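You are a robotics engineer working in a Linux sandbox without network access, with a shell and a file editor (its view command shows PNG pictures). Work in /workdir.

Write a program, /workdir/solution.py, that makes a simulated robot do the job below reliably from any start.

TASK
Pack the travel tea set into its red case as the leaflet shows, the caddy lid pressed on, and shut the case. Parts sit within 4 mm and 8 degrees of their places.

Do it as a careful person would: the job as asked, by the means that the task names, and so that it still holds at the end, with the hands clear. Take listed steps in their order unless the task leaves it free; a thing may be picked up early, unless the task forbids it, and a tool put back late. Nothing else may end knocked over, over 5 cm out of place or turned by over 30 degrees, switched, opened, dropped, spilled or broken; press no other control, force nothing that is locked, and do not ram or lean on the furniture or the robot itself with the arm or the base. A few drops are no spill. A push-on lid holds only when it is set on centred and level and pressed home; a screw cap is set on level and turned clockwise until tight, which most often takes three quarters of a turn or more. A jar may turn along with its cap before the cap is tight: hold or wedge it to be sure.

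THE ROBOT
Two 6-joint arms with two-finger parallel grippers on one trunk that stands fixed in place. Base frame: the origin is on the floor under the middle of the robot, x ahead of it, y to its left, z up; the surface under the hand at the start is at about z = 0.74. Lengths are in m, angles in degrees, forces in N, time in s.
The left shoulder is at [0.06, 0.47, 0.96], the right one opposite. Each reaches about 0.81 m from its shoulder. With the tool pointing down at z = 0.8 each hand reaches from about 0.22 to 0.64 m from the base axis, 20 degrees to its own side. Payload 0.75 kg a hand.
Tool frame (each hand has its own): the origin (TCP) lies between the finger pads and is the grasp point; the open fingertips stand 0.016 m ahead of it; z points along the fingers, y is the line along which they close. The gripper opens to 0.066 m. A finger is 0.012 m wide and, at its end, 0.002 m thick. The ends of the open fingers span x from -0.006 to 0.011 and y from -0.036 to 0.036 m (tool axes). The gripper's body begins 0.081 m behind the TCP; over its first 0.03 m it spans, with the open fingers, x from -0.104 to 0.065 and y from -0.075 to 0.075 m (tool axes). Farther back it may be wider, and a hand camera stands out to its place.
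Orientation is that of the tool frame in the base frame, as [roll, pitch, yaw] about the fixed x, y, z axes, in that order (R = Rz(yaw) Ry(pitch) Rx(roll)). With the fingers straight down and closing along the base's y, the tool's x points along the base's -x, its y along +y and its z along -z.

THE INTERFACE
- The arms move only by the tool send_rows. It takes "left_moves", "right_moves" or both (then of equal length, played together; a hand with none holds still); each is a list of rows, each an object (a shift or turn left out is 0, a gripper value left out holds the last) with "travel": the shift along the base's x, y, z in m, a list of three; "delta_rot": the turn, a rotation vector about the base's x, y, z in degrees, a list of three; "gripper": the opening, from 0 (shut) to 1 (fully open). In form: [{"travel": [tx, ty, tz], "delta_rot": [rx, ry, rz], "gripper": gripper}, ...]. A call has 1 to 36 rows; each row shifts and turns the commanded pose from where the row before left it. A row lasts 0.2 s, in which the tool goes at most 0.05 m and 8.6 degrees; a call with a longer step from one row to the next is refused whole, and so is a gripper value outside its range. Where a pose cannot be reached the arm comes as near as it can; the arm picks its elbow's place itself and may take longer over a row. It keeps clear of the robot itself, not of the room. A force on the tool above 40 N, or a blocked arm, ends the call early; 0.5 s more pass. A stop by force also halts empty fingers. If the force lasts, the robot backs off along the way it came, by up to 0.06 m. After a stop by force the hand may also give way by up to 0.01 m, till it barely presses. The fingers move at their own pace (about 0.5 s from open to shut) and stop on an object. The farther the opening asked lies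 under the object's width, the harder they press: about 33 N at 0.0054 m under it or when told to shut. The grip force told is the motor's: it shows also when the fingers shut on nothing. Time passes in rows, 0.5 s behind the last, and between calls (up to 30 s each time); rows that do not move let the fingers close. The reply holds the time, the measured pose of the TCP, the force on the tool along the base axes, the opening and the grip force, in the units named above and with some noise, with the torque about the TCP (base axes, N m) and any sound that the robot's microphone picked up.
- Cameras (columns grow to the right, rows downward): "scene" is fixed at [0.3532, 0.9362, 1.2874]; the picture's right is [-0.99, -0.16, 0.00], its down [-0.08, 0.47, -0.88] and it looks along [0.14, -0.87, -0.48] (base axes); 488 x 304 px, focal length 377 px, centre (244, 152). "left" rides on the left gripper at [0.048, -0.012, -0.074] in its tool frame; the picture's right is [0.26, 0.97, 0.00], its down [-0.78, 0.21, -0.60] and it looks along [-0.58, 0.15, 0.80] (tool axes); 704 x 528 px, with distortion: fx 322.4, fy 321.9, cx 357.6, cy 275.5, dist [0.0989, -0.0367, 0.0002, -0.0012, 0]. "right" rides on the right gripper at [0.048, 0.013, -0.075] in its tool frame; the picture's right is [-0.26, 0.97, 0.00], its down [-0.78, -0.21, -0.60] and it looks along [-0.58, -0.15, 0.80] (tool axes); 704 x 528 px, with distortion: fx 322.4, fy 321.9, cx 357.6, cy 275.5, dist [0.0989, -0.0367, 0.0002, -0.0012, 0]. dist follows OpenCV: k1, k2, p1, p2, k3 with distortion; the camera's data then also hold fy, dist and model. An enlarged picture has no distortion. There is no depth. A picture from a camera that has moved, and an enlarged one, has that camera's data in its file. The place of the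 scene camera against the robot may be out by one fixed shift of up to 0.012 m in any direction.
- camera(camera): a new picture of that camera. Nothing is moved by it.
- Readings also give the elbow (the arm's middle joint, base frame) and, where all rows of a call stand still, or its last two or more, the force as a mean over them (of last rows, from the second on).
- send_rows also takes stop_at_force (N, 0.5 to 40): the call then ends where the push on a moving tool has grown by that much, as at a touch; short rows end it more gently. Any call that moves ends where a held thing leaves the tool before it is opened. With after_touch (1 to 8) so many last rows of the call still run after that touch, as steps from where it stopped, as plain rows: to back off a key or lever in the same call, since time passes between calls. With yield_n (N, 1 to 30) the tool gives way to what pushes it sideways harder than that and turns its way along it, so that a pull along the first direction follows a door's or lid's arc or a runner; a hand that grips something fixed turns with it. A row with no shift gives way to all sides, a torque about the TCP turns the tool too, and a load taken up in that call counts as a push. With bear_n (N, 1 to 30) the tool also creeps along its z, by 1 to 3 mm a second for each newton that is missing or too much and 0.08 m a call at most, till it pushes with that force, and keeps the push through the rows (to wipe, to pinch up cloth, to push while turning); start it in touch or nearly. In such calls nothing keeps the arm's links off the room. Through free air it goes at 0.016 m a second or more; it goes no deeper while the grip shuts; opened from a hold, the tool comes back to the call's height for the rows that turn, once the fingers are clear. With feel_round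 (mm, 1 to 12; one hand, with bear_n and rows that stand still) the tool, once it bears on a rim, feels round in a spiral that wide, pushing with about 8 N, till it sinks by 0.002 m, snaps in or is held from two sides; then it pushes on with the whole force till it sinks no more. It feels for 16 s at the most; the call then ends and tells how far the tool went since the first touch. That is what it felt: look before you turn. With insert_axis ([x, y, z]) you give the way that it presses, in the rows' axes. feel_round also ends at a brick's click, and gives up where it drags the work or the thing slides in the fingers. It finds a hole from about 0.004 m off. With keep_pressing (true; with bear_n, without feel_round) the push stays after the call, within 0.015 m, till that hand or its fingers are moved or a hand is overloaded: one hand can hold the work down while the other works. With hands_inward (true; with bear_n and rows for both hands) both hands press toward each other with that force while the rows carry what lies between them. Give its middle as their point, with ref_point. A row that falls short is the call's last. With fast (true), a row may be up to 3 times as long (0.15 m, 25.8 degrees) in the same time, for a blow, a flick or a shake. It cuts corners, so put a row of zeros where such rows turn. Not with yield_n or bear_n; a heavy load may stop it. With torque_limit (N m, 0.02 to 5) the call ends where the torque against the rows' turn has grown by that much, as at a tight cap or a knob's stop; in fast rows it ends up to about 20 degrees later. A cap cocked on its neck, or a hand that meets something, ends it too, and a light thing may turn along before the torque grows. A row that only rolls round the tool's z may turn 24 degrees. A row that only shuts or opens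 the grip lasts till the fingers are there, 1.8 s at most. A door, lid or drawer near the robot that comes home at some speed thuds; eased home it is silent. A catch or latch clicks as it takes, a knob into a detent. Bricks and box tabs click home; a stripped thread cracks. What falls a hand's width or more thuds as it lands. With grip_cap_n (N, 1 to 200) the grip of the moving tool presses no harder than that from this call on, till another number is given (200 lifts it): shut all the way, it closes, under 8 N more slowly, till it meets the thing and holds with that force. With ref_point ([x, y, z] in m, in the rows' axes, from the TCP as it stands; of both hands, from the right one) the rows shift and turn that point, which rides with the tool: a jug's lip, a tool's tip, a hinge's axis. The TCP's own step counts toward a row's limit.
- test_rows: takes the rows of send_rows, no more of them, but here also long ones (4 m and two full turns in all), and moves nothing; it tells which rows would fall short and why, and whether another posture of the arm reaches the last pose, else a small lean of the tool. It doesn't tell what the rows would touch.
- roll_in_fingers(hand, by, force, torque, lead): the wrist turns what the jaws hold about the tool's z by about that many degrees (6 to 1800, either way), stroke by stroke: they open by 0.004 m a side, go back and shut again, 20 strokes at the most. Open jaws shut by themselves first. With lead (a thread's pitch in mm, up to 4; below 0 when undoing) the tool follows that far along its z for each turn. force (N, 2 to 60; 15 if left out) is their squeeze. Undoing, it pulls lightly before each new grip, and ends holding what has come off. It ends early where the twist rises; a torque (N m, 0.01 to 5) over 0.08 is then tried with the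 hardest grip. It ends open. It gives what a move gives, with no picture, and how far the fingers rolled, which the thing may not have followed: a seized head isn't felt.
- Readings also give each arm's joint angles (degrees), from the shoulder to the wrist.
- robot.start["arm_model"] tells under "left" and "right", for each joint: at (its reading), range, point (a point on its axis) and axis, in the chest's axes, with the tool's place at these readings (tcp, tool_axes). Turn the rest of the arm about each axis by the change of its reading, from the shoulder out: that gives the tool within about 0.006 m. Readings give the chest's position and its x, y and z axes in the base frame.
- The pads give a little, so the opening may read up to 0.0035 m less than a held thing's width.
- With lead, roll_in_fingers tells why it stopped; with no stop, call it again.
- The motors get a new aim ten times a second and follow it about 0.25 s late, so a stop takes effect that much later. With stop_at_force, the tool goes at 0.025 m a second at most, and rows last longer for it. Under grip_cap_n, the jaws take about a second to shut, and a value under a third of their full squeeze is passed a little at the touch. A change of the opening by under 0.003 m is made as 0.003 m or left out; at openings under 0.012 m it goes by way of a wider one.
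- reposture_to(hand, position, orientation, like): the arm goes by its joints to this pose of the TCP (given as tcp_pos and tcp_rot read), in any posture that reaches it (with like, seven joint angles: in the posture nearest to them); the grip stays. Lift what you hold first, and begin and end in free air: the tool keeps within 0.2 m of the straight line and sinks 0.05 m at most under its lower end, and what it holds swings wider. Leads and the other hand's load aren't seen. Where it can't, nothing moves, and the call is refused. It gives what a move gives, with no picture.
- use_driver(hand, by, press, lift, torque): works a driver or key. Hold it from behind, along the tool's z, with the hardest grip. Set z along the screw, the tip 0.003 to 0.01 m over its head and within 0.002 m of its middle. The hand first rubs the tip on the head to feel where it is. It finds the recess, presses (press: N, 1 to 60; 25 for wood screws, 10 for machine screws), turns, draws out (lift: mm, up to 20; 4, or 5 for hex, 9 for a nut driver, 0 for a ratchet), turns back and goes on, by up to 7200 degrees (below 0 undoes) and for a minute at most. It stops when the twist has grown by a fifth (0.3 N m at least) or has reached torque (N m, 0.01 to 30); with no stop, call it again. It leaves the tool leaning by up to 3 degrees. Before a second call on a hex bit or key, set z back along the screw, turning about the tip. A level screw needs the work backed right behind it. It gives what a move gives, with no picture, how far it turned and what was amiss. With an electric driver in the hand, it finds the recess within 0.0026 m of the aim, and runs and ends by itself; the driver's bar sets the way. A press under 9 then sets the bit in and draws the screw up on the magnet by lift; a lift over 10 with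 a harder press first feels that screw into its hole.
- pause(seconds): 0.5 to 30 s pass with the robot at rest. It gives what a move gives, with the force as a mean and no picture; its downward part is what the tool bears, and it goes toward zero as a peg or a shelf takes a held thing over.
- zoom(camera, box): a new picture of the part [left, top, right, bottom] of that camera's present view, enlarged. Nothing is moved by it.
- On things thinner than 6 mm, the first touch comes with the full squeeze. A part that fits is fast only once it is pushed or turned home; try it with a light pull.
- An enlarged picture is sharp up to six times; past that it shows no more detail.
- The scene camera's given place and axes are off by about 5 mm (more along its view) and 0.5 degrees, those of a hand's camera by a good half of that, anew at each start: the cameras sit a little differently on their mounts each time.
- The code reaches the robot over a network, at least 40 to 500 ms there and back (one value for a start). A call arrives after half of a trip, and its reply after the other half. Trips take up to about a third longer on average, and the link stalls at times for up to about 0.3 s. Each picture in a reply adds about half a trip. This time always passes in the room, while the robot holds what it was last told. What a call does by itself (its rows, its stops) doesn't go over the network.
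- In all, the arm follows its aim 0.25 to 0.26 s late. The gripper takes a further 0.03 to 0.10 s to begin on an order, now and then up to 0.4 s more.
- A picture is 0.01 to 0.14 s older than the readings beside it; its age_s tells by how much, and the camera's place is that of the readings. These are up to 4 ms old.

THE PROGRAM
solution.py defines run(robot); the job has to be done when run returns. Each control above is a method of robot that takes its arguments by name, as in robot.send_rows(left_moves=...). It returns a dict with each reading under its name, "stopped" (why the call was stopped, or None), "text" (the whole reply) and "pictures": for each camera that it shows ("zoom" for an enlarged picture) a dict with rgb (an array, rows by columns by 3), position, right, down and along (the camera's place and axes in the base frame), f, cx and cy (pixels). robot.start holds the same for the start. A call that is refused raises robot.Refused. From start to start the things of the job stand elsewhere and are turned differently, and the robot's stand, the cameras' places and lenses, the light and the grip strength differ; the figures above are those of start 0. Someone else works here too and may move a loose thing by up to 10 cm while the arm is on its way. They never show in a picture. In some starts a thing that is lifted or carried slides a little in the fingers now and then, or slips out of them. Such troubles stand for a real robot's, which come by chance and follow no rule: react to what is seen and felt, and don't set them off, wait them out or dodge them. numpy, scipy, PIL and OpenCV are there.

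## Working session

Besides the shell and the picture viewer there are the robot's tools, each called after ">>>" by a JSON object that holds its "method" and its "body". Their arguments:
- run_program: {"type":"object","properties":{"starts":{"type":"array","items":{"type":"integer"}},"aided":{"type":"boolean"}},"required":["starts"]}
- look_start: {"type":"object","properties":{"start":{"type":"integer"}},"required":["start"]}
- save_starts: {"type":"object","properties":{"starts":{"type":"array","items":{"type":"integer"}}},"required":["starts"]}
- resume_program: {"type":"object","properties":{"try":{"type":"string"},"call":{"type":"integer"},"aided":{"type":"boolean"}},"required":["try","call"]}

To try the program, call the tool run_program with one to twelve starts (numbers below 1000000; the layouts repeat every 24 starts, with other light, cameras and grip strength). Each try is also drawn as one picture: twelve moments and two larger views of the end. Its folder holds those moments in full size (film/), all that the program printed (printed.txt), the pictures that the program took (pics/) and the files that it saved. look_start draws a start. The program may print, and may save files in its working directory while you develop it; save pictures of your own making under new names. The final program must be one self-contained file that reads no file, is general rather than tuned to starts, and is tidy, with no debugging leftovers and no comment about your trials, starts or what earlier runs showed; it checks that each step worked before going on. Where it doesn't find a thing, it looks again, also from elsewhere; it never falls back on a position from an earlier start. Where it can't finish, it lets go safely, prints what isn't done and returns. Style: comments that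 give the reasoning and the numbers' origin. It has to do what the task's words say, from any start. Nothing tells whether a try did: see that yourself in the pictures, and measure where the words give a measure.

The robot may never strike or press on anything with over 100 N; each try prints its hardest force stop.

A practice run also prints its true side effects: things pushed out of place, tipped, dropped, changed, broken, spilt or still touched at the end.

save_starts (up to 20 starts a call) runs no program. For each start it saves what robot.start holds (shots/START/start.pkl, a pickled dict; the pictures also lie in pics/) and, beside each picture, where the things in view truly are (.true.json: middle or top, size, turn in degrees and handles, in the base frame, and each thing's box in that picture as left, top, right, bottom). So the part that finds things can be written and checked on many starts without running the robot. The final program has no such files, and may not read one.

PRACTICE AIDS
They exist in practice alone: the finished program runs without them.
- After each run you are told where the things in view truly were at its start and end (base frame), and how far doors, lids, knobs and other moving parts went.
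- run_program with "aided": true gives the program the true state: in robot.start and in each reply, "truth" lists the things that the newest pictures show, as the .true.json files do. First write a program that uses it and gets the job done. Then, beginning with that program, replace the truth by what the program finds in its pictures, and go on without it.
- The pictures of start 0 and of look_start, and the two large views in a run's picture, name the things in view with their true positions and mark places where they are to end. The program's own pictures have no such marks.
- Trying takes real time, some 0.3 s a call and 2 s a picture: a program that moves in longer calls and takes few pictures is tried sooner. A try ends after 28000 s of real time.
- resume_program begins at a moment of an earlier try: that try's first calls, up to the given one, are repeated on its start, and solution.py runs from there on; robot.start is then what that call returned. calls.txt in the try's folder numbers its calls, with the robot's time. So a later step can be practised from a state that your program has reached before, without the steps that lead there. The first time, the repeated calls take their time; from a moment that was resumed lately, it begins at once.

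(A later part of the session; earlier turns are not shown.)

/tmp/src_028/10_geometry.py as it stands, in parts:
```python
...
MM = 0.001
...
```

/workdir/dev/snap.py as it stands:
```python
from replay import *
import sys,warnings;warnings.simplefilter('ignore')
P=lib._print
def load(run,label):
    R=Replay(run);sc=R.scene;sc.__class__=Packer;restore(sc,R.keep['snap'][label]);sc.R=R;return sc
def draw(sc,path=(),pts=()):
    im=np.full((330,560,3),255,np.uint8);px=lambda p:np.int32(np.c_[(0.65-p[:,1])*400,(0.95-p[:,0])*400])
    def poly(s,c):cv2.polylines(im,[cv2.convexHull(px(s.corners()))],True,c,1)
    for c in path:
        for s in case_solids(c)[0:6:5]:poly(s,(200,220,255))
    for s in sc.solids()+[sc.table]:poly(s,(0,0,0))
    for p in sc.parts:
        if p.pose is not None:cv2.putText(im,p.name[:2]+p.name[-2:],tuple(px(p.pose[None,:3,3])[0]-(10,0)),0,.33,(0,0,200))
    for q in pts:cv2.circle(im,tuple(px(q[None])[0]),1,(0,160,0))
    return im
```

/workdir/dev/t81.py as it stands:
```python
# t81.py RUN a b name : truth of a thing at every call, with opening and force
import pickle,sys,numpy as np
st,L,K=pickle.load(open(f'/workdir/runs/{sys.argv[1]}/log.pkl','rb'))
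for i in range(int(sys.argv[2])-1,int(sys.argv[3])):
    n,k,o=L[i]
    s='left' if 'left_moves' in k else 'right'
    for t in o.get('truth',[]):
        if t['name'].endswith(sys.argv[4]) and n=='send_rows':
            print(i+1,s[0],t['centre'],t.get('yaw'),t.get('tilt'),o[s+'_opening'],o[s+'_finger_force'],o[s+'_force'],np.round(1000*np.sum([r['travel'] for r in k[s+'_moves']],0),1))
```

```bash
cd /workdir/dev && python3 t81.py 028_start27 160 325 case | cut -c1-150; python3 t81.py 028_start27 160 325 scoop | cut -c1-150; python3 - <<'E'
from snap import *
st,L,K=pickle.load(open('/workdir/runs/028_start27/log.pkl','rb'))
for c,T in K['low']:
    if c in(199,259):
        P(c)
        for k,o in enumerate(T):
            r=L[c-len(T)+k][2];P(np.round(-o/MM,1),r['right_force'],r['right_tcp_rot'],r['right_opening'])
E
```

```text
160 r [0.418, -0.01, 0.756] -83.0 0 0.0405 0.2 [-2.5, -0.7, 0.1] [ 5.7  2.  11.4]
162 r [0.418, -0.01, 0.756] -83.0 0 0.0267 29.8 [2.7, 1.0, 0.7] [0. 0. 0.]
163 r [0.418, -0.01, 0.756] -83.0 0 0.0267 29.1 [-0.3, 0.3, -3.1] [-0.2  0.4 22.3]
165 r [0.418, -0.01, 0.756] -83.0 0 0.0267 29.8 [-7.0, -5.2, -2.4] [-176.2  227.1   31.5]
167 r [0.418, -0.01, 0.756] -83.0 0 0.0267 29.4 [-0.9, -0.6, -1.9] [  0.8   2.1 -13.5]
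168 r [0.418, -0.01, 0.756] -83.0 0 0.0267 28.9 [2.9, 2.4, -1.7] [-1.1 -2.3 -2.6]
169 r [0.418, -0.01, 0.756] -83.0 0 0.0267 29.2 [5.2, 3.4, 0.4] [-0.9  0.8 -3. ]
170 r [0.418, -0.01, 0.756] -83.0 0 0.0267 29.2 [5.5, 4.2, 2.2] [-0.8  0.3 -3. ]
171 r [0.418, -0.01, 0.756] -83.0 0 0.0267 28.9 [5.2, 4.7, 2.5] [-1.  -0.2 -3. ]
172 r [0.418, -0.01, 0.756] -83.0 0 0.0267 29.4 [5.9, 2.9, 3.7] [-1.  -0.4 -2.5]
173 r [0.418, -0.01, 0.756] -83.0 0 0.0267 29.7 [4.1, 2.6, 3.9] [-0.6  0.  -1. ]
174 r [0.418, -0.01, 0.756] -83.0 0 0.0267 29.1 [2.5, 1.2, 4.9] [-0.5  0.1 -1.5]
175 r [0.418, -0.01, 0.756] -83.0 0 0.0267 29.9 [3.2, 1.0, 4.7] [-0.4 -0.3 -1.5]
176 r [0.418, -0.01, 0.756] -83.0 0 0.0267 29.7 [3.4, 2.6, 4.1] [-0.2 -0.2 -1.5]
177 r [0.418, -0.01, 0.756] -83.0 0 0.0267 29.6 [0.8, 0.0, 4.5] [-0.1  0.1 -1.5]
178 r [0.418, -0.01, 0.756] -83.0 0 0.0267 29.3 [0.9, 0.3, 3.9] [ 0.7 -1.  -1. ]
179 r [0.418, -0.01, 0.756] -83.0 0 0.0267 29.7 [3.3, 2.0, 3.4] [ 0.7 -1.  -1. ]
180 r [0.418, -0.01, 0.756] -83.0 0 0.0267 29.5 [2.5, 2.2, 4.5] [ 0.7 -1.  -1. ]
181 r [0.418, -0.01, 0.756] -83.0 0 0.0267 29.6 [2.4, 2.3, 4.0] [ 0.8 -1.  -1. ]
182 r [0.418, -0.01, 0.756] -83.0 0 0.0267 29.8 [3.0, 2.5, 5.5] [ 0.5 -1.  -1. ]
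183 r [0.418, -0.01, 0.756] -83.0 0 0.0267 29.4 [0.8, 1.5, 9.0] [ 0.3 -1.  -1. ]
184 r [0.418, -0.01, 0.756] -83.0 0 0.0267 29.6 [0.7, 1.3, 10.2] [ 0.3 -1.  -1. ]
185 r [0.418, -0.01, 0.756] -83.0 0 0.0267 29.2 [4.6, 4.1, 13.0] [ 0.2 -1.  -1. ]
186 r [0.418, -0.01, 0.756] -83.0 0 0.0267 29.5 [2.5, 3.0, 12.7] [ 0.1 -1.  -1. ]
187 r [0.418, -0.01, 0.756] -83.0 0 0.0265 29.4 [2.5, 3.4, 11.2] [ 0.1 -1.  -1. ]
188 r [0.418, -0.01, 0.756] -83.0 0 0.0265 29.5 [5.6, 6.6, 13.0] [-0.4 -1.  -1. ]
189 r [0.418, -0.01, 0.756] -83.0 0 0.0265 28.7 [7.0, 7.2, 10.8] [-0.3 -1.  -1. ]
190 r [0.418, -0.01, 0.756] -83.0 0 0.0265 28.3 [8.4, 8.7, 11.2] [-0.2 -1.  -1. ]
191 r [0.418, -0.01, 0.756] -83.0 0 0.0265 29.1 [8.2, 7.8, 12.0] [-0.2 -1.  -1. ]
192 r [0.418, -0.01, 0.756] -83.0 0 0.0265 29.3 [6.7, 8.8, 12.0] [-0.3 -1.  -1. ]
193 r [0.419, -0.01, 0.756] -83.0 0 0.0265 28.6 [7.5, 9.5, 14.4] [-0.3 -1.  -1. ]
194 r [0.419, -0.01, 0.756] -83.0 0 0.0265 28.7 [8.8, 10.0, 13.6] [-0.3 -1.  -1. ]
195 r [0.419, -0.01, 0.756] -83.0 0 0.0265 28.3 [7.9, 10.7, 14.0] [-0.3 -1.  -1. ]
196 r [0.419, -0.01, 0.756] -83.0 0 0.0265 29.2 [8.6, 11.0, 13.3] [-0.3 -1.  -1. ]
197 r [0.418, -0.01, 0.756] -83.0 0 0.0265 28.4 [9.7, 11.2, 13.7] [-0.3 -1.  -1. ]
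198 r [0.418, -0.01, 0.756] -83.0 0 0.0265 28.7 [10.0, 11.9, 14.2] [-0.3 -1.  -1. ]
199 r [0.418, -0.01, 0.756] -83.0 0 0.0265 28.6 [10.8, 13.1, 14.2] [-0.2 -1.  -1. ]
200 r [0.418, -0.01, 0.756] -83.0 0 0.0262 28.2 [2.0, 0.7, 0.4] [ 4.2 20.2 24.9]
201 r [0.414, -0.009, 0.756] -85.0 0 0.0413 0.0 [1.8, 1.1, -0.9] [0. 0. 0.]
202 r [0.414, -0.01, 0.756] -85.0 0 0.0413 0.0 [3.6, 2.8, -1.2] [ 0.9 -1.1 17.5]
203 r [0.414, -0.01, 0.756] -85.0 0 0.0413 0.0 [8.2, 6.4, -1.4] [  1.2 -14.4  17.6]
205 r [0.414, -0.01, 0.756] -85.0 0 0.0659 0.1 [8.1, 10.9, 2.8] [-26.   36.9  79.9]
207 r [0.414, -0.01, 0.756] -85.0 0 0.0659 0.0 [0.9, 0.0, -2.7] [-21.1 -27.4 -33.6]
209 r [0.414, -0.01, 0.756] -85.0 0 0.041 0.1 [3.9, 3.2, -0.7] [ 40.6  -6.3 -44. ]
211 r [0.414, -0.01, 0.756] -85.0 0 0.041 0.1 [2.1, 1.5, -0.4] [ -0.5  12.9 -19.8]
212 r [0.414, -0.01, 0.756] -85.0 0 0.041 0.1 [-7.5, -5.6, 4.6] [ 0.1  0.2 -7. ]
213 r [0.414, -0.01, 0.756] -85.0 0 0.041 0.0 [2.7, 2.3, 4.9] [-0.5 -0.8 -7. ]
214 r [0.414, -0.01, 0.756] -85.0 0 0.041 0.0 [1.7, 1.6, 3.9] [-1. -1. -7.]
215 r [0.414, -0.01, 0.756] -85.0 0 0.041 0.0 [2.5, 2.4, 5.2] [-1.  -1.  -4.5]
216 r [0.414, -0.01, 0.756] -85.0 0 0.041 0.1 [1.5, 1.7, 4.3] [-0.1 -0.7 -1.4]
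217 r [0.414, -0.01, 0.756] -85.0 0 0.041 0.1 [0.4, 1.0, -1.9] [ 3.   4.4 10.3]
219 r [0.414, -0.01, 0.756] -85.0 0 0.0267 28.6 [0.0, 0.6, -0.3] [0. 0. 0.]
220 r [0.414, -0.01, 0.756] -85.0 0 0.0267 28.9 [5.2, 4.5, -3.4] [-0.9 -0.2 29.1]
222 r [0.414, -0.01, 0.756] -85.0 0 0.0267 29.2 [-2.3, -0.7, -0.8] [-2.6 -0.2 -0.7]
224 r [0.414, -0.01, 0.756] -85.0 0 0.0267 29.1 [1.2, 1.7, -1.6] [  4.2   3.4 -10.7]
225 r [0.414, -0.01, 0.756] -85.0 0 0.0267 28.7 [3.8, 4.0, -1.5] [-0.8 -0.4 -3. ]
226 r [0.414, -0.01, 0.756] -85.0 0 0.0267 29.4 [6.7, 5.8, 0.2] [-1.  -0.9 -3. ]
227 r [0.414, -0.01, 0.756] -85.0 0 0.0267 29.4 [7.3, 6.3, 0.3] [-1. -1. -3.]
228 r [0.414, -0.01, 0.756] -85.0 0 0.0267 29.3 [5.9, 4.2, 1.0] [-0.  -0.2 -0.9]
229 r [0.414, -0.01, 0.756] -85.0 0 0.0267 29.5 [4.9, 4.7, 1.7] [-0.1 -0.2 -0.8]
230 r [0.414, -0.01, 0.756] -85.0 0 0.0267 28.7 [5.3, 4.5, 1.6] [-0.2 -0.3 -1.5]
231 r [0.414, -0.01, 0.756] -85.0 0 0.0267 29.7 [4.8, 4.2, 2.7] [-0.3 -0.2 -1.5]
232 r [0.414, -0.01, 0.756] -85.0 0 0.0267 29.5 [4.4, 3.1, 2.8] [-0.3 -0.2 -1.5]
233 r [0.414, -0.01, 0.756] -85.0 0 0.0267 29.2 [4.0, 3.3, 3.4] [-0.5 -0.4 -1.5]
234 r [0.414, -0.01, 0.756] -85.0 0 0.0267 29.2 [0.8, 0.1, 5.1] [-0.3 -0.2 -1.5]
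235 r [0.414, -0.01, 0.756] -85.0 0 0.0267 29.0 [2.6, 2.3, 4.9] [-0.3 -0.2 -1.5]
236 r [0.414, -0.01, 0.756] -85.0 0 0.0267 29.1 [2.6, 2.8, 4.4] [-0.3 -0.  -1.3]
237 r [0.414, -0.01, 0.756] -85.0 0 0.0267 28.9 [2.4, 1.8, 4.2] [ 0.3 -1.  -1. ]
238 r [0.414, -0.01, 0.756] -85.0 0 0.0267 29.0 [-1.6, -0.3, 5.1] [ 0.8 -1.  -1. ]
239 r [0.414, -0.01, 0.756] -85.0 0 0.0267 29.2 [2.3, 1.8, 5.2] [ 1. -1. -1.]
240 r [0.414, -0.01, 0.756] -85.0 0 0.0267 29.2 [-5.8, -2.5, 6.3] [ 1. -1. -1.]
241 r [0.414, -0.01, 0.756] -85.0 0 0.0267 29.0 [-4.8, -0.9, 5.9] [ 1. -1. -1.]
242 r [0.414, -0.01, 0.756] -85.0 0 0.0267 29.2 [-4.7, -1.8, 8.8] [ 1. -1. -1.]
243 r [0.414, -0.01, 0.756] -85.0 0 0.0267 28.9 [-5.0, -1.3, 9.3] [ 0.9 -1.  -1. ]
244 r [0.414, -0.01, 0.756] -85.0 0 0.0267 28.4 [-6.3, -2.2, 8.9] [ 0.5 -1.  -1. ]
245 r [0.414, -0.01, 0.756] -85.0 0 0.0267 28.5 [-3.0, 0.4, 8.8] [ 0.3 -1.  -1. ]
246 r [0.414, -0.01, 0.756] -85.0 0 0.0267 28.2 [-0.8, 2.8, 10.4] [ 0.1 -1.  -1. ]
247 r [0.414, -0.01, 0.756] -85.0 0 0.0267 28.4 [2.7, 5.4, 10.6] [ 0. -1. -1.]
248 r [0.414, -0.01, 0.756] -85.0 0 0.0267 29.1 [3.8, 6.5, 11.0] [-0.4 -1.  -1. ]
249 r [0.414, -0.01, 0.756] -85.0 0 0.0267 28.8 [5.4, 8.2, 11.6] [-0.5 -1.  -1. ]
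250 r [0.414, -0.01, 0.756] -85.0 0 0.0267 28.5 [7.5, 8.9, 12.1] [-0.4 -1.  -1. ]
251 r [0.414, -0.01, 0.756] -85.0 0 0.0267 28.3 [6.1, 8.7, 12.7] [-0.5 -1.  -1. ]
252 r [0.414, -0.01, 0.756] -85.0 0 0.0265 28.2 [7.7, 11.1, 12.1] [-0.5 -1.  -1. ]
253 r [0.414, -0.01, 0.756] -85.0 0 0.0265 27.8 [7.5, 9.8, 14.4] [-0.5 -1.  -1. ]
254 r [0.414, -0.01, 0.756] -85.0 0 0.0265 28.1 [9.0, 12.3, 12.0] [-0.5 -1.  -1. ]
255 r [0.414, -0.01, 0.756] -85.0 0 0.0267 28.1 [8.8, 11.8, 12.5] [-0.5 -1.  -1. ]
256 r [0.414, -0.01, 0.756] -85.0 0 0.0265 28.4 [9.0, 11.5, 14.9] [-0.5 -1.  -1. ]
257 r [0.414, -0.01, 0.756] -85.0 0 0.0265 28.1 [9.5, 11.7, 14.3] [-0.5 -1.  -1. ]
258 r [0.414, -0.01, 0.756] -85.0 0 0.0265 27.8 [10.2, 13.4, 14.8] [-0.5 -1.  -1. ]
259 r [0.414, -0.01, 0.756] -85.0 0 0.0265 27.7 [9.1, 13.3, 15.1] [-0.5 -1.  -1. ]
260 r [0.414, -0.01, 0.756] -85.0 0 0.0265 27.7 [-0.9, -1.3, -0.8] [ 4.2 23.2 27. ]
261 r [0.414, -0.01, 0.756] -85.0 0 0.0416 0.1 [-3.3, -1.9, -0.9] [0. 0. 0.]
262 r [0.414, -0.01, 0.756] -85.0 0 0.0416 0.1 [-1.6, -0.5, -2.1] [-0.5 -0.2 17.6]
263 r [0.414, -0.01, 0.756] -85.0 0 0.0416 0.0 [2.8, 2.3, -1.7] [  1.7 -15.5  15.9]
265 r [0.414, -0.01, 0.756] -85.0 0 0.0659 0.1 [1.7, 1.7, 0.1] [-17.6  14.5  62.5]
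267 r [0.414, -0.01, 0.756] -85.0 0 0.0659 0.0 [-5.3, -10.3, -4.4] [-36.3  53.3  20.5]
269 r [0.414, -0.01, 0.756] -85.0 0 0.041 0.1 [-4.3, -4.5, -3.1] [ 54.1 -65.4 -79.1]
271 r [0.414, -0.01, 0.756] -85.0 0 0.041 0.1 [4.5, 3.8, -1.2] [ -3.8  14.1 -16.3]
272 r [0.414, -0.01, 0.756] -85.0 0 0.041 0.1 [5.0, 3.6, 2.7] [-0.6 -0.5 -7. ]
273 r [0.414, -0.01, 0.756] -85.0 0 0.041 0.1 [0.4, 0.2, 4.7] [-1. -1. -7.]
274 r [0.414, -0.01, 0.756] -85.0 0 0.041 0.1 [2.5, 1.2, 4.8] [-1. -1. -7.]
275 r [0.414, -0.01, 0.756] -85.0 0 0.041 0.1 [2.4, 1.7, 4.7] [-1.  -0.7 -6.6]
276 r [0.414, -0.01, 0.756] -85.0 0 0.041 0.0 [2.5, 1.1, 4.8] [-1.  -0.3 -1.6]
277 r [0.414, -0.01, 0.756] -85.0 0 0.041 0.1 [0.1, 0.5, -1.8] [ 4.9  2.7 10.8]
279 r [0.414, -0.01, 0.756] -85.0 0 0.0267 28.4 [-0.9, -1.0, 0.1] [0. 0. 0.]
280 r [0.414, -0.01, 0.756] -85.0 0 0.0267 28.8 [-7.6, -6.3, -2.2] [-0.7 -0.3 28.9]
282 r [0.414, -0.01, 0.756] -85.0 0 0.0267 28.5 [3.6, 2.1, -1.0] [-1.2  2.6 -2.8]
284 r [0.414, -0.01, 0.756] -85.0 0 0.0267 28.4 [3.2, 4.9, -2.0] [ -0.5   0.5 -12.6]
285 r [0.414, -0.01, 0.756] -85.0 0 0.0267 28.4 [7.0, 7.1, 0.4] [-0.1 -0.7 -3. ]
286 r [0.414, -0.01, 0.756] -85.0 0 0.0267 28.7 [7.3, 6.8, -0.4] [-0.6 -1.  -3. ]
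287 r [0.414, -0.01, 0.756] -85.0 0 0.0267 28.4 [5.1, 5.3, 1.4] [ 0.  -0.5 -2.8]
288 r [0.414, -0.01, 0.756] -85.0 0 0.0267 28.8 [4.1, 4.9, 1.9] [ 0.4 -0.2 -1.2]
289 r [0.414, -0.01, 0.756] -85.0 0 0.0267 28.8 [5.1, 4.6, 2.2] [-0.  -0.1 -1. ]
290 r [0.414, -0.01, 0.756] -85.0 0 0.0267 29.1 [1.6, 2.2, 2.9] [ 0.1 -0.1 -0.9]
291 r [0.414, -0.01, 0.756] -85.0 0 0.0267 28.7 [-0.2, -0.3, 3.6] [-0.2 -0.1 -1.5]
292 r [0.414, -0.01, 0.756] -85.0 0 0.0267 28.3 [1.2, 1.2, 4.1] [-0.3 -0.1 -1.5]
293 r [0.414, -0.01, 0.756] -85.0 0 0.0267 28.5 [-0.4, -1.0, 4.5] [-0.5 -0.5 -1.5]
294 r [0.414, -0.01, 0.756] -85.0 0 0.0267 28.2 [1.6, 2.6, 4.7] [-0.5 -0.4 -1.5]
295 r [0.414, -0.01, 0.756] -85.0 0 0.0267 28.1 [2.6, 2.6, 3.6] [-0.6 -0.5 -1.5]
296 r [0.414, -0.01, 0.756] -85.0 0 0.0267 28.3 [1.1, 1.3, 4.4] [ 0.6 -1.  -1. ]
297 r [0.414, -0.01, 0.756] -85.0 0 0.0267 28.1 [2.6, 2.4, 3.3] [ 1. -1. -1.]
298 r [0.414, -0.01, 0.756] -85.0 0 0.0267 28.8 [2.6, 3.1, 4.5] [ 0.3 -1.  -1. ]
299 r [0.414, -0.01, 0.756] -85.0 0 0.0267 28.8 [2.0, 1.8, 3.2] [ 0.6 -1.  -1. ]
300 r [0.414, -0.01, 0.756] -85.0 0 0.0267 28.6 [2.2, 2.5, 4.1] [-0.7 -1.  -1. ]
301 r [0.414, -0.01, 0.756] -85.0 0 0.0267 28.3 [5.1, 5.1, 4.8] [-0.3 -1.  -1. ]
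302 r [0.414, -0.01, 0.756] -85.0 0 0.0267 28.9 [5.8, 6.5, 4.4] [-0.1 -1.  -1. ]
303 r [0.414, -0.01, 0.756] -85.0 0 0.0267 28.3 [4.2, 6.1, 5.5] [-0. -1. -1.]
304 r [0.414, -0.01, 0.756] -85.0 0 0.0267 28.8 [5.3, 8.0, 4.7] [ 0.1 -1.  -1. ]
305 r [0.414, -0.01, 0.756] -85.0 0 0.0267 28.7 [6.5, 7.8, 6.8] [ 0.2 -1.  -1. ]
306 r [0.414, -0.01, 0.756] -85.0 0 0.0267 28.9 [6.3, 7.9, 9.9] [ 0.3 -1.  -1. ]
307 r [0.414, -0.01, 0.756] -85.0 0 0.0267 28.0 [8.7, 10.1, 9.9] [ 0.2 -1.  -1. ]
308 r [0.414, -0.01, 0.756] -85.0 0 0.0267 28.1 [8.2, 9.6, 9.9] [ 0.2 -1.  -1. ]
309 r [0.414, -0.01, 0.756] -85.0 0 0.0267 27.9 [9.4, 10.5, 10.4] [ 0.2 -1.  -1. ]
310 r [0.414, -0.01, 0.756] -85.0 0 0.0267 28.5 [7.5, 9.7, 11.3] [ 0.2 -1.  -1. ]
311 r [0.414, -0.01, 0.756] -85.0 0 0.0267 28.6 [6.8, 10.5, 12.3] [ 0.1 -1.  -1. ]
312 r [0.414, -0.01, 0.756] -85.0 0 0.0267 28.2 [7.1, 11.4, 13.2] [ 0.2 -1.  -1. ]
313 r [0.414, -0.01, 0.756] -85.0 0 0.0267 28.4 [6.3, 9.9, 13.1] [ 0.1 -1.  -1. ]
314 r [0.414, -0.01, 0.756] -85.0 0 0.0267 28.7 [6.8, 9.9, 13.8] [ 0.1 -1.  -1. ]
315 r [0.414, -0.01, 0.756] -85.0 0 0.0267 27.8 [5.1, 4.3, -0.1] [-1.  17.2 20.3]
316 r [0.412, -0.011, 0.756] -85.0 0 0.0405 0.0 [5.3, 5.0, -2.4] [0. 0. 0.]
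317 r [0.412, -0.011, 0.756] -85.0 0 0.0405 0.0 [6.2, 6.1, -1.9] [-0.3  0.1 18. ]
318 r [0.412, -0.011, 0.756] -85.0 0 0.0405 0.1 [5.1, 4.3, -2.2] [  1.3 -13.5  17.7]
320 r [0.412, -0.011, 0.756] -85.0 0 0.0656 0.1 [-0.6, -0.6, -0.6] [-40.1  63.4  42.3]
322 r [0.412, -0.011, 0.756] -85.0 0 0.0656 0.1 [11.1, 14.6, 2.6] [ 45.  -49.9  30. ]
324 r [0.412, -0.011, 0.756] -85.0 0 0.0656 0.1 [0.7, 1.3, 0.0] [-107.9 -140.4  -70.8]
160 r [0.598, -0.32, 0.748] -174.0 0 0.0405 0.2 [-2.5, -0.7, 0.1] [ 5.7  2.  11.4]
162 r [0.599, -0.32, 0.748] -174.0 0 0.0267 29.8 [2.7, 1.0, 0.7] [0. 0. 0.]
163 r [0.598, -0.32, 0.769] -174.0 0 0.0267 29.1 [-0.3, 0.3, -3.1] [-0.2  0.4 22.3]
165 r [0.425, -0.099, 0.802] -83.0 1 0.0267 29.8 [-7.0, -5.2, -2.4] [-176.2  227.1   31.5]
167 r [0.426, -0.094, 0.791] -84.0 4 0.0267 29.4 [-0.9, -0.6, -1.9] [  0.8   2.1 -13.5]
168 r [0.426, -0.098, 0.787] -84.0 4 0.0267 28.9 [2.9, 2.4, -1.7] [-1.1 -2.3 -2.6]
169 r [0.426, -0.097, 0.788] -84.0 4 0.0267 29.2 [5.2, 3.4, 0.4] [-0.9  0.8 -3. ]
170 r [0.427, -0.096, 0.787] -84.0 4 0.0267 29.2 [5.5, 4.2, 2.2] [-0.8  0.3 -3. ]
171 r [0.427, -0.096, 0.786] -84.0 4 0.0267 28.9 [5.2, 4.7, 2.5] [-1.  -0.2 -3. ]
172 r [0.426, -0.097, 0.784] -84.0 4 0.0267 29.4 [5.9, 2.9, 3.7] [-1.  -0.4 -2.5]
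173 r [0.426, -0.097, 0.783] -84.0 4 0.0267 29.7 [4.1, 2.6, 3.9] [-0.6  0.  -1. ]
174 r [0.426, -0.096, 0.783] -84.0 5 0.0267 29.1 [2.5, 1.2, 4.9] [-0.5  0.1 -1.5]
175 r [0.425, -0.096, 0.781] -83.0 5 0.0267 29.9 [3.2, 1.0, 4.7] [-0.4 -0.3 -1.5]
176 r [0.425, -0.097, 0.78] -83.0 5 0.0267 29.7 [3.4, 2.6, 4.1] [-0.2 -0.2 -1.5]
177 r [0.424, -0.097, 0.777] -83.0 5 0.0267 29.6 [0.8, 0.0, 4.5] [-0.1  0.1 -1.5]
178 r [0.424, -0.097, 0.777] -83.0 5 0.0267 29.3 [0.9, 0.3, 3.9] [ 0.7 -1.  -1. ]
179 r [0.424, -0.097, 0.777] -83.0 5 0.0267 29.7 [3.3, 2.0, 3.4] [ 0.7 -1.  -1. ]
180 r [0.424, -0.097, 0.776] -83.0 5 0.0267 29.5 [2.5, 2.2, 4.5] [ 0.7 -1.  -1. ]
181 r [0.425, -0.098, 0.775] -83.0 5 0.0267 29.6 [2.4, 2.3, 4.0] [ 0.8 -1.  -1. ]
182 r [0.425, -0.098, 0.774] -83.0 5 0.0267 29.8 [3.0, 2.5, 5.5] [ 0.5 -1.  -1. ]
183 r [0.425, -0.098, 0.774] -83.0 5 0.0267 29.4 [0.8, 1.5, 9.0] [ 0.3 -1.  -1. ]
184 r [0.425, -0.098, 0.774] -83.0 5 0.0267 29.6 [0.7, 1.3, 10.2] [ 0.3 -1.  -1. ]
185 r [0.425, -0.098, 0.774] -83.0 5 0.0267 29.2 [4.6, 4.1, 13.0] [ 0.2 -1.  -1. ]
186 r [0.425, -0.098, 0.774] -83.0 5 0.0267 29.5 [2.5, 3.0, 12.7] [ 0.1 -1.  -1. ]
187 r [0.425, -0.098, 0.774] -83.0 5 0.0265 29.4 [2.5, 3.4, 11.2] [ 0.1 -1.  -1. ]
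188 r [0.425, -0.098, 0.774] -83.0 5 0.0265 29.5 [5.6, 6.6, 13.0] [-0.4 -1.  -1. ]
189 r [0.425, -0.098, 0.774] -83.0 5 0.0265 28.7 [7.0, 7.2, 10.8] [-0.3 -1.  -1. ]
190 r [0.425, -0.098, 0.774] -83.0 5 0.0265 28.3 [8.4, 8.7, 11.2] [-0.2 -1.  -1. ]
191 r [0.425, -0.098, 0.774] -83.0 5 0.0265 29.1 [8.2, 7.8, 12.0] [-0.2 -1.  -1. ]
192 r [0.425, -0.098, 0.774] -83.0 5 0.0265 29.3 [6.7, 8.8, 12.0] [-0.3 -1.  -1. ]
193 r [0.425, -0.098, 0.774] -83.0 5 0.0265 28.6 [7.5, 9.5, 14.4] [-0.3 -1.  -1. ]
194 r [0.425, -0.098, 0.774] -83.0 5 0.0265 28.7 [8.8, 10.0, 13.6] [-0.3 -1.  -1. ]
195 r [0.425, -0.098, 0.774] -83.0 5 0.0265 28.3 [7.9, 10.7, 14.0] [-0.3 -1.  -1. ]
196 r [0.425, -0.098, 0.774] -83.0 5 0.0265 29.2 [8.6, 11.0, 13.3] [-0.3 -1.  -1. ]
197 r [0.425, -0.098, 0.774] -83.0 5 0.0265 28.4 [9.7, 11.2, 13.7] [-0.3 -1.  -1. ]
198 r [0.425, -0.099, 0.774] -83.0 5 0.0265 28.7 [10.0, 11.9, 14.2] [-0.3 -1.  -1. ]
199 r [0.425, -0.099, 0.774] -83.0 5 0.0265 28.6 [10.8, 13.1, 14.2] [-0.2 -1.  -1. ]
200 r [0.425, -0.099, 0.774] -82.0 5 0.0262 28.2 [2.0, 0.7, 0.4] [ 4.2 20.2 24.9]
201 r [0.422, -0.099, 0.771] -85.0 10 0.0413 0.0 [1.8, 1.1, -0.9] [0. 0. 0.]
202 r [0.422, -0.099, 0.771] -85.0 9 0.0413 0.0 [3.6, 2.8, -1.2] [ 0.9 -1.1 17.5]
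203 r [0.422, -0.099, 0.771] -85.0 9 0.0413 0.0 [8.2, 6.4, -1.4] [  1.2 -14.4  17.6]
205 r [0.422, -0.099, 0.771] -85.0 9 0.0659 0.1 [8.1, 10.9, 2.8] [-26.   36.9  79.9]
207 r [0.422, -0.099, 0.771] -85.0 9 0.0659 0.0 [0.9, 0.0, -2.7] [-21.1 -27.4 -33.6]
209 r [0.422, -0.099, 0.771] -85.0 9 0.041 0.1 [3.9, 3.2, -0.7] [ 40.6  -6.3 -44. ]
211 r [0.422, -0.099, 0.771] -85.0 9 0.041 0.1 [2.1, 1.5, -0.4] [ -0.5  12.9 -19.8]
212 r [0.422, -0.099, 0.771] -85.0 9 0.041 0.1 [-7.5, -5.6, 4.6] [ 0.1  0.2 -7. ]
213 r [0.422, -0.099, 0.771] -85.0 9 0.041 0.0 [2.7, 2.3, 4.9] [-0.5 -0.8 -7. ]
214 r [0.422, -0.099, 0.771] -85.0 9 0.041 0.0 [1.7, 1.6, 3.9] [-1. -1. -7.]
215 r [0.422, -0.099, 0.771] -85.0 9 0.041 0.0 [2.5, 2.4, 5.2] [-1.  -1.  -4.5]
216 r [0.422, -0.099, 0.771] -85.0 9 0.041 0.1 [1.5, 1.7, 4.3] [-0.1 -0.7 -1.4]
217 r [0.422, -0.099, 0.771] -85.0 9 0.041 0.1 [0.4, 1.0, -1.9] [ 3.   4.4 10.3]
219 r [0.422, -0.099, 0.771] -85.0 9 0.0267 28.6 [0.0, 0.6, -0.3] [0. 0. 0.]
220 r [0.423, -0.098, 0.8] -84.0 9 0.0267 28.9 [5.2, 4.5, -3.4] [-0.9 -0.2 29.1]
222 r [0.417, -0.1, 0.799] -84.0 7 0.0267 29.2 [-2.3, -0.7, -0.8] [-2.6 -0.2 -0.7]
224 r [0.421, -0.095, 0.788] -84.0 7 0.0267 29.1 [1.2, 1.7, -1.6] [  4.2   3.4 -10.7]
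225 r [0.422, -0.094, 0.788] -84.0 8 0.0267 28.7 [3.8, 4.0, -1.5] [-0.8 -0.4 -3. ]
226 r [0.421, -0.094, 0.787] -84.0 8 0.0267 29.4 [6.7, 5.8, 0.2] [-1.  -0.9 -3. ]
227 r [0.42, -0.096, 0.783] -84.0 8 0.0267 29.4 [7.3, 6.3, 0.3] [-1. -1. -3.]
228 r [0.42, -0.096, 0.783] -84.0 8 0.0267 29.3 [5.9, 4.2, 1.0] [-0.  -0.2 -0.9]
229 r [0.42, -0.095, 0.783] -84.0 8 0.0267 29.5 [4.9, 4.7, 1.7] [-0.1 -0.2 -0.8]
230 r [0.42, -0.096, 0.782] -84.0 8 0.0267 28.7 [5.3, 4.5, 1.6] [-0.2 -0.3 -1.5]
231 r [0.42, -0.096, 0.781] -84.0 8 0.0267 29.7 [4.8, 4.2, 2.7] [-0.3 -0.2 -1.5]
232 r [0.42, -0.095, 0.781] -84.0 8 0.0267 29.5 [4.4, 3.1, 2.8] [-0.3 -0.2 -1.5]
233 r [0.42, -0.096, 0.78] -84.0 8 0.0267 29.2 [4.0, 3.3, 3.4] [-0.5 -0.4 -1.5]
234 r [0.42, -0.096, 0.78] -84.0 8 0.0267 29.2 [0.8, 0.1, 5.1] [-0.3 -0.2 -1.5]
235 r [0.42, -0.096, 0.779] -84.0 8 0.0267 29.0 [2.6, 2.3, 4.9] [-0.3 -0.2 -1.5]
236 r [0.419, -0.096, 0.778] -84.0 8 0.0267 29.1 [2.6, 2.8, 4.4] [-0.3 -0.  -1.3]
237 r [0.419, -0.096, 0.776] -84.0 8 0.0267 28.9 [2.4, 1.8, 4.2] [ 0.3 -1.  -1. ]
238 r [0.418, -0.097, 0.775] -84.0 8 0.0267 29.0 [-1.6, -0.3, 5.1] [ 0.8 -1.  -1. ]
239 r [0.418, -0.097, 0.775] -84.0 8 0.0267 29.2 [2.3, 1.8, 5.2] [ 1. -1. -1.]
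240 r [0.418, -0.097, 0.775] -84.0 8 0.0267 29.2 [-5.8, -2.5, 6.3] [ 1. -1. -1.]
241 r [0.418, -0.097, 0.775] -84.0 8 0.0267 29.0 [-4.8, -0.9, 5.9] [ 1. -1. -1.]
242 r [0.419, -0.097, 0.775] -84.0 7 0.0267 29.2 [-4.7, -1.8, 8.8] [ 1. -1. -1.]
243 r [0.419, -0.097, 0.775] -84.0 7 0.0267 28.9 [-5.0, -1.3, 9.3] [ 0.9 -1.  -1. ]
244 r [0.419, -0.097, 0.775] -84.0 5 0.0267 28.4 [-6.3, -2.2, 8.9] [ 0.5 -1.  -1. ]
245 r [0.419, -0.097, 0.775] -84.0 5 0.0267 28.5 [-3.0, 0.4, 8.8] [ 0.3 -1.  -1. ]
246 r [0.42, -0.097, 0.775] -84.0 5 0.0267 28.2 [-0.8, 2.8, 10.4] [ 0.1 -1.  -1. ]
247 r [0.42, -0.097, 0.774] -83.0 5 0.0267 28.4 [2.7, 5.4, 10.6] [ 0. -1. -1.]
248 r [0.42, -0.097, 0.774] -83.0 5 0.0267 29.1 [3.8, 6.5, 11.0] [-0.4 -1.  -1. ]
249 r [0.42, -0.097, 0.774] -83.0 5 0.0267 28.8 [5.4, 8.2, 11.6] [-0.5 -1.  -1. ]
250 r [0.42, -0.097, 0.774] -83.0 5 0.0267 28.5 [7.5, 8.9, 12.1] [-0.4 -1.  -1. ]
251 r [0.42, -0.097, 0.774] -83.0 5 0.0267 28.3 [6.1, 8.7, 12.7] [-0.5 -1.  -1. ]
252 r [0.42, -0.097, 0.774] -83.0 5 0.0265 28.2 [7.7, 11.1, 12.1] [-0.5 -1.  -1. ]
253 r [0.42, -0.097, 0.774] -83.0 5 0.0265 27.8 [7.5, 9.8, 14.4] [-0.5 -1.  -1. ]
254 r [0.42, -0.097, 0.774] -83.0 5 0.0265 28.1 [9.0, 12.3, 12.0] [-0.5 -1.  -1. ]
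255 r [0.42, -0.098, 0.774] -83.0 5 0.0267 28.1 [8.8, 11.8, 12.5] [-0.5 -1.  -1. ]
256 r [0.42, -0.098, 0.774] -83.0 5 0.0265 28.4 [9.0, 11.5, 14.9] [-0.5 -1.  -1. ]
257 r [0.42, -0.098, 0.774] -83.0 5 0.0265 28.1 [9.5, 11.7, 14.3] [-0.5 -1.  -1. ]
258 r [0.42, -0.098, 0.774] -83.0 5 0.0265 27.8 [10.2, 13.4, 14.8] [-0.5 -1.  -1. ]
259 r [0.419, -0.099, 0.774] -82.0 5 0.0265 27.7 [9.1, 13.3, 15.1] [-0.5 -1.  -1. ]
260 r [0.419, -0.099, 0.774] -82.0 5 0.0265 27.7 [-0.9, -1.3, -0.8] [ 4.2 23.2 27. ]
261 r [0.419, -0.099, 0.774] -82.0 5 0.0416 0.1 [-3.3, -1.9, -0.9] [0. 0. 0.]
262 r [0.419, -0.099, 0.774] -82.0 5 0.0416 0.1 [-1.6, -0.5, -2.1] [-0.5 -0.2 17.6]
263 r [0.419, -0.099, 0.774] -82.0 5 0.0416 0.0 [2.8, 2.3, -1.7] [  1.7 -15.5  15.9]
265 r [0.419, -0.099, 0.774] -82.0 5 0.0659 0.1 [1.7, 1.7, 0.1] [-17.6  14.5  62.5]
267 r [0.419, -0.099, 0.774] -82.0 5 0.0659 0.0 [-5.3, -10.3, -4.4] [-36.3  53.3  20.5]
269 r [0.419, -0.099, 0.774] -82.0 5 0.041 0.1 [-4.3, -4.5, -3.1] [ 54.1 -65.4 -79.1]
271 r [0.419, -0.099, 0.774] -82.0 5 0.041 0.1 [4.5, 3.8, -1.2] [ -3.8  14.1 -16.3]
272 r [0.419, -0.099, 0.774] -82.0 5 0.041 0.1 [5.0, 3.6, 2.7] [-0.6 -0.5 -7. ]
273 r [0.419, -0.099, 0.774] -82.0 5 0.041 0.1 [0.4, 0.2, 4.7] [-1. -1. -7.]
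274 r [0.419, -0.099, 0.774] -82.0 5 0.041 0.1 [2.5, 1.2, 4.8] [-1. -1. -7.]
275 r [0.419, -0.099, 0.774] -82.0 5 0.041 0.1 [2.4, 1.7, 4.7] [-1.  -0.7 -6.6]
276 r [0.419, -0.099, 0.774] -82.0 5 0.041 0.0 [2.5, 1.1, 4.8] [-1.  -0.3 -1.6]
277 r [0.419, -0.099, 0.774] -82.0 5 0.041 0.1 [0.1, 0.5, -1.8] [ 4.9  2.7 10.8]
279 r [0.421, -0.099, 0.775] -83.0 4 0.0267 28.4 [-0.9, -1.0, 0.1] [0. 0. 0.]
280 r [0.42, -0.1, 0.803] -83.0 4 0.0267 28.8 [-7.6, -6.3, -2.2] [-0.7 -0.3 28.9]
282 r [0.42, -0.098, 0.801] -85.0 1 0.0267 28.5 [3.6, 2.1, -1.0] [-1.2  2.6 -2.8]
284 r [0.419, -0.095, 0.789] -85.0 4 0.0267 28.4 [3.2, 4.9, -2.0] [ -0.5   0.5 -12.6]
285 r [0.42, -0.095, 0.789] -85.0 4 0.0267 28.4 [7.0, 7.1, 0.4] [-0.1 -0.7 -3. ]
286 r [0.419, -0.096, 0.786] -84.0 4 0.0267 28.7 [7.3, 6.8, -0.4] [-0.6 -1.  -3. ]
287 r [0.418, -0.096, 0.784] -85.0 4 0.0267 28.4 [5.1, 5.3, 1.4] [ 0.  -0.5 -2.8]
288 r [0.419, -0.096, 0.784] -84.0 5 0.0267 28.8 [4.1, 4.9, 1.9] [ 0.4 -0.2 -1.2]
289 r [0.419, -0.096, 0.784] -84.0 5 0.0267 28.8 [5.1, 4.6, 2.2] [-0.  -0.1 -1. ]
290 r [0.419, -0.096, 0.784] -84.0 5 0.0267 29.1 [1.6, 2.2, 2.9] [ 0.1 -0.1 -0.9]
291 r [0.419, -0.096, 0.784] -84.0 5 0.0267 28.7 [-0.2, -0.3, 3.6] [-0.2 -0.1 -1.5]
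292 r [0.42, -0.096, 0.783] -84.0 5 0.0267 28.3 [1.2, 1.2, 4.1] [-0.3 -0.1 -1.5]
293 r [0.42, -0.096, 0.782] -84.0 5 0.0267 28.5 [-0.4, -1.0, 4.5] [-0.5 -0.5 -1.5]
294 r [0.42, -0.096, 0.78] -84.0 5 0.0267 28.2 [1.6, 2.6, 4.7] [-0.5 -0.4 -1.5]
295 r [0.418, -0.097, 0.778] -84.0 5 0.0267 28.1 [2.6, 2.6, 3.6] [-0.6 -0.5 -1.5]
296 r [0.418, -0.098, 0.777] -84.0 5 0.0267 28.3 [1.1, 1.3, 4.4] [ 0.6 -1.  -1. ]
297 r [0.419, -0.099, 0.777] -84.0 5 0.0267 28.1 [2.6, 2.4, 3.3] [ 1. -1. -1.]
298 r [0.418, -0.099, 0.776] -84.0 5 0.0267 28.8 [2.6, 3.1, 4.5] [ 0.3 -1.  -1. ]
299 r [0.42, -0.101, 0.775] -84.0 5 0.0267 28.8 [2.0, 1.8, 3.2] [ 0.6 -1.  -1. ]
300 r [0.42, -0.101, 0.775] -84.0 5 0.0267 28.6 [2.2, 2.5, 4.1] [-0.7 -1.  -1. ]
301 r [0.419, -0.101, 0.774] -84.0 4 0.0267 28.3 [5.1, 5.1, 4.8] [-0.3 -1.  -1. ]
302 r [0.419, -0.101, 0.773] -84.0 3 0.0267 28.9 [5.8, 6.5, 4.4] [-0.1 -1.  -1. ]
303 r [0.419, -0.101, 0.773] -84.0 3 0.0267 28.3 [4.2, 6.1, 5.5] [-0. -1. -1.]
304 r [0.419, -0.101, 0.772] -83.0 2 0.0267 28.8 [5.3, 8.0, 4.7] [ 0.1 -1.  -1. ]
305 r [0.419, -0.101, 0.772] -83.0 1 0.0267 28.7 [6.5, 7.8, 6.8] [ 0.2 -1.  -1. ]
306 r [0.419, -0.101, 0.772] -83.0 1 0.0267 28.9 [6.3, 7.9, 9.9] [ 0.3 -1.  -1. ]
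307 r [0.419, -0.101, 0.772] -83.0 1 0.0267 28.0 [8.7, 10.1, 9.9] [ 0.2 -1.  -1. ]
308 r [0.419, -0.101, 0.772] -83.0 1 0.0267 28.1 [8.2, 9.6, 9.9] [ 0.2 -1.  -1. ]
309 r [0.419, -0.101, 0.772] -83.0 1 0.0267 27.9 [9.4, 10.5, 10.4] [ 0.2 -1.  -1. ]
310 r [0.419, -0.101, 0.772] -83.0 1 0.0267 28.5 [7.5, 9.7, 11.3] [ 0.2 -1.  -1. ]
311 r [0.419, -0.101, 0.772] -83.0 2 0.0267 28.6 [6.8, 10.5, 12.3] [ 0.1 -1.  -1. ]
312 r [0.419, -0.101, 0.772] -83.0 2 0.0267 28.2 [7.1, 11.4, 13.2] [ 0.2 -1.  -1. ]
313 r [0.419, -0.101, 0.772] -83.0 2 0.0267 28.4 [6.3, 9.9, 13.1] [ 0.1 -1.  -1. ]
314 r [0.419, -0.101, 0.772] -83.0 2 0.0267 28.7 [6.8, 9.9, 13.8] [ 0.1 -1.  -1. ]
315 r [0.419, -0.101, 0.772] -83.0 2 0.0267 27.8 [5.1, 4.3, -0.1] [-1.  17.2 20.3]
316 r [0.417, -0.101, 0.771] -84.0 0 0.0405 0.0 [5.3, 5.0, -2.4] [0. 0. 0.]
317 r [0.417, -0.101, 0.771] -84.0 0 0.0405 0.0 [6.2, 6.1, -1.9] [-0.3  0.1 18. ]
318 r [0.417, -0.101, 0.771] -84.0 0 0.0405 0.1 [5.1, 4.3, -2.2] [  1.3 -13.5  17.7]
320 r [0.417, -0.101, 0.771] -84.0 0 0.0656 0.1 [-0.6, -0.6, -0.6] [-40.1  63.4  42.3]
322 r [0.417, -0.101, 0.771] -84.0 0 0.0656 0.1 [11.1, 14.6, 2.6] [ 45.  -49.9  30. ]
324 r [0.417, -0.101, 0.771] -84.0 0 0.0656 0.1 [0.7, 1.3, 0.0] [-107.9 -140.4  -70.8]
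199
[-1.1  5.3  7.1] [0.8, 0.0, 4.5] [178.6, 16.6, -83.0] 0.0267
[-1.2  5.3  6.8] [0.9, 0.3, 3.9] [178.6, 16.6, -83.0] 0.0267
[-1.2  5.5  6.5] [3.3, 2.0, 3.4] [178.8, 16.7, -82.7] 0.0267
[-1.3  5.3  6.1] [2.5, 2.2, 4.5] [178.8, 16.7, -82.7] 0.0267
[-0.8  4.1  5.2] [2.4, 2.3, 4.0] [178.7, 16.7, -82.7] 0.0267
[-0.5  4.2  4.4] [3.0, 2.5, 5.5] [178.8, 16.8, -82.6] 0.0267
[-0.5  4.2  4.4] [0.8, 1.5, 9.0] [178.7, 16.8, -82.6] 0.0267
[-0.4  4.4  4.4] [0.7, 1.3, 10.2] [178.7, 16.9, -82.7] 0.0267
[-0.2  4.4  4.2] [4.6, 4.1, 13.0] [178.7, 17.1, -82.7] 0.0267
[-0.1  4.6  4.1] [2.5, 3.0, 12.7] [178.8, 17.2, -82.7] 0.0267
[0.6 4.4 3.7] [2.5, 3.4, 11.2] [179.0, 17.3, -82.6] 0.0265
[0.5 4.5 3.4] [5.6, 6.6, 13.0] [179.0, 17.4, -82.6] 0.0265
[0.3 4.5 2.3] [7.0, 7.2, 10.8] [179.2, 17.5, -82.6] 0.0265
[0.4 4.4 2.2] [8.4, 8.7, 11.2] [179.4, 17.6, -82.5] 0.0265
[0.5 4.5 2.2] [8.2, 7.8, 12.0] [179.5, 17.7, -82.4] 0.0265
[0.5 4.5 2.2] [6.7, 8.8, 12.0] [179.7, 17.8, -82.3] 0.0265
[0.6 4.5 2.1] [7.5, 9.5, 14.4] [179.9, 18.0, -82.1] 0.0265
[0.5 4.4 2.1] [8.8, 10.0, 13.6] [-179.9, 18.1, -82.0] 0.0265
[0.5 4.4 2.1] [7.9, 10.7, 14.0] [-179.8, 18.1, -82.0] 0.0265
[0.5 4.6 2. ] [8.6, 11.0, 13.3] [-179.5, 18.4, -81.8] 0.0265
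[0.5 4.5 2. ] [9.7, 11.2, 13.7] [-179.5, 18.4, -81.8] 0.0265
[0.4 4.5 2. ] [10.0, 11.9, 14.2] [-179.3, 18.5, -81.7] 0.0265
[0.3 4.3 2.1] [10.8, 13.1, 14.2] [-179.1, 18.6, -81.6] 0.0265
259
[-0.5  5.8  7.7] [2.6, 2.8, 4.4] [176.8, 17.5, -83.9] 0.0267
[-1.3  5.3  6. ] [2.4, 1.8, 4.2] [176.8, 17.5, -83.9] 0.0267
[-1.7  4.9  5. ] [-1.6, -0.3, 5.1] [176.7, 17.5, -83.9] 0.0267
[-1.6  5.   5. ] [2.3, 1.8, 5.2] [176.7, 17.6, -83.9] 0.0267
[-1.7  5.1  4.8] [-5.8, -2.5, 6.3] [176.7, 17.7, -83.8] 0.0267
[-1.6  5.1  4.8] [-4.8, -0.9, 5.9] [176.6, 17.7, -83.9] 0.0267
[-1.4  5.2  4.7] [-4.7, -1.8, 8.8] [176.6, 17.9, -83.8] 0.0267
[-0.8  5.   4.3] [-5.0, -1.3, 9.3] [176.7, 18.0, -83.7] 0.0267
[-0.5  4.9  3.8] [-6.3, -2.2, 8.9] [176.8, 18.0, -83.5] 0.0267
[-0.2  5.   3.6] [-3.0, 0.4, 8.8] [176.9, 18.1, -83.4] 0.0267
[-0.   5.   3.4] [-0.8, 2.8, 10.4] [176.9, 18.2, -83.4] 0.0267
[0.6 5.2 3. ] [2.7, 5.4, 10.6] [177.0, 18.3, -83.3] 0.0267
[0.8 5.2 2.5] [3.8, 6.5, 11.0] [177.2, 18.5, -83.2] 0.0267
[0.7 5.1 1.7] [5.4, 8.2, 11.6] [177.3, 18.6, -83.2] 0.0267
[0.8 5.1 1.6] [7.5, 8.9, 12.1] [177.5, 18.7, -83.1] 0.0267
[0.9 5.1 1.6] [6.1, 8.7, 12.7] [177.5, 18.7, -83.1] 0.0267
[0.8 5.  1.5] [7.7, 11.1, 12.1] [177.8, 18.9, -83.0] 0.0265
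[0.8 5.1 1.5] [7.5, 9.8, 14.4] [177.9, 19.0, -83.0] 0.0265
[0.8 5.  1.4] [9.0, 12.3, 12.0] [178.3, 19.2, -82.8] 0.0265
[0.8 4.5 1.6] [8.8, 11.8, 12.5] [178.6, 19.3, -82.3] 0.0267
[0.8 4.4 1.5] [9.0, 11.5, 14.9] [178.6, 19.4, -82.3] 0.0265
[0.8 4.4 1.6] [9.5, 11.7, 14.3] [178.8, 19.5, -82.2] 0.0265
[0.8 4.3 1.5] [10.2, 13.4, 14.8] [179.0, 19.6, -82.2] 0.0265
[0.5 3.9 1.6] [9.1, 13.3, 15.1] [179.3, 19.7, -81.7] 0.0265
```

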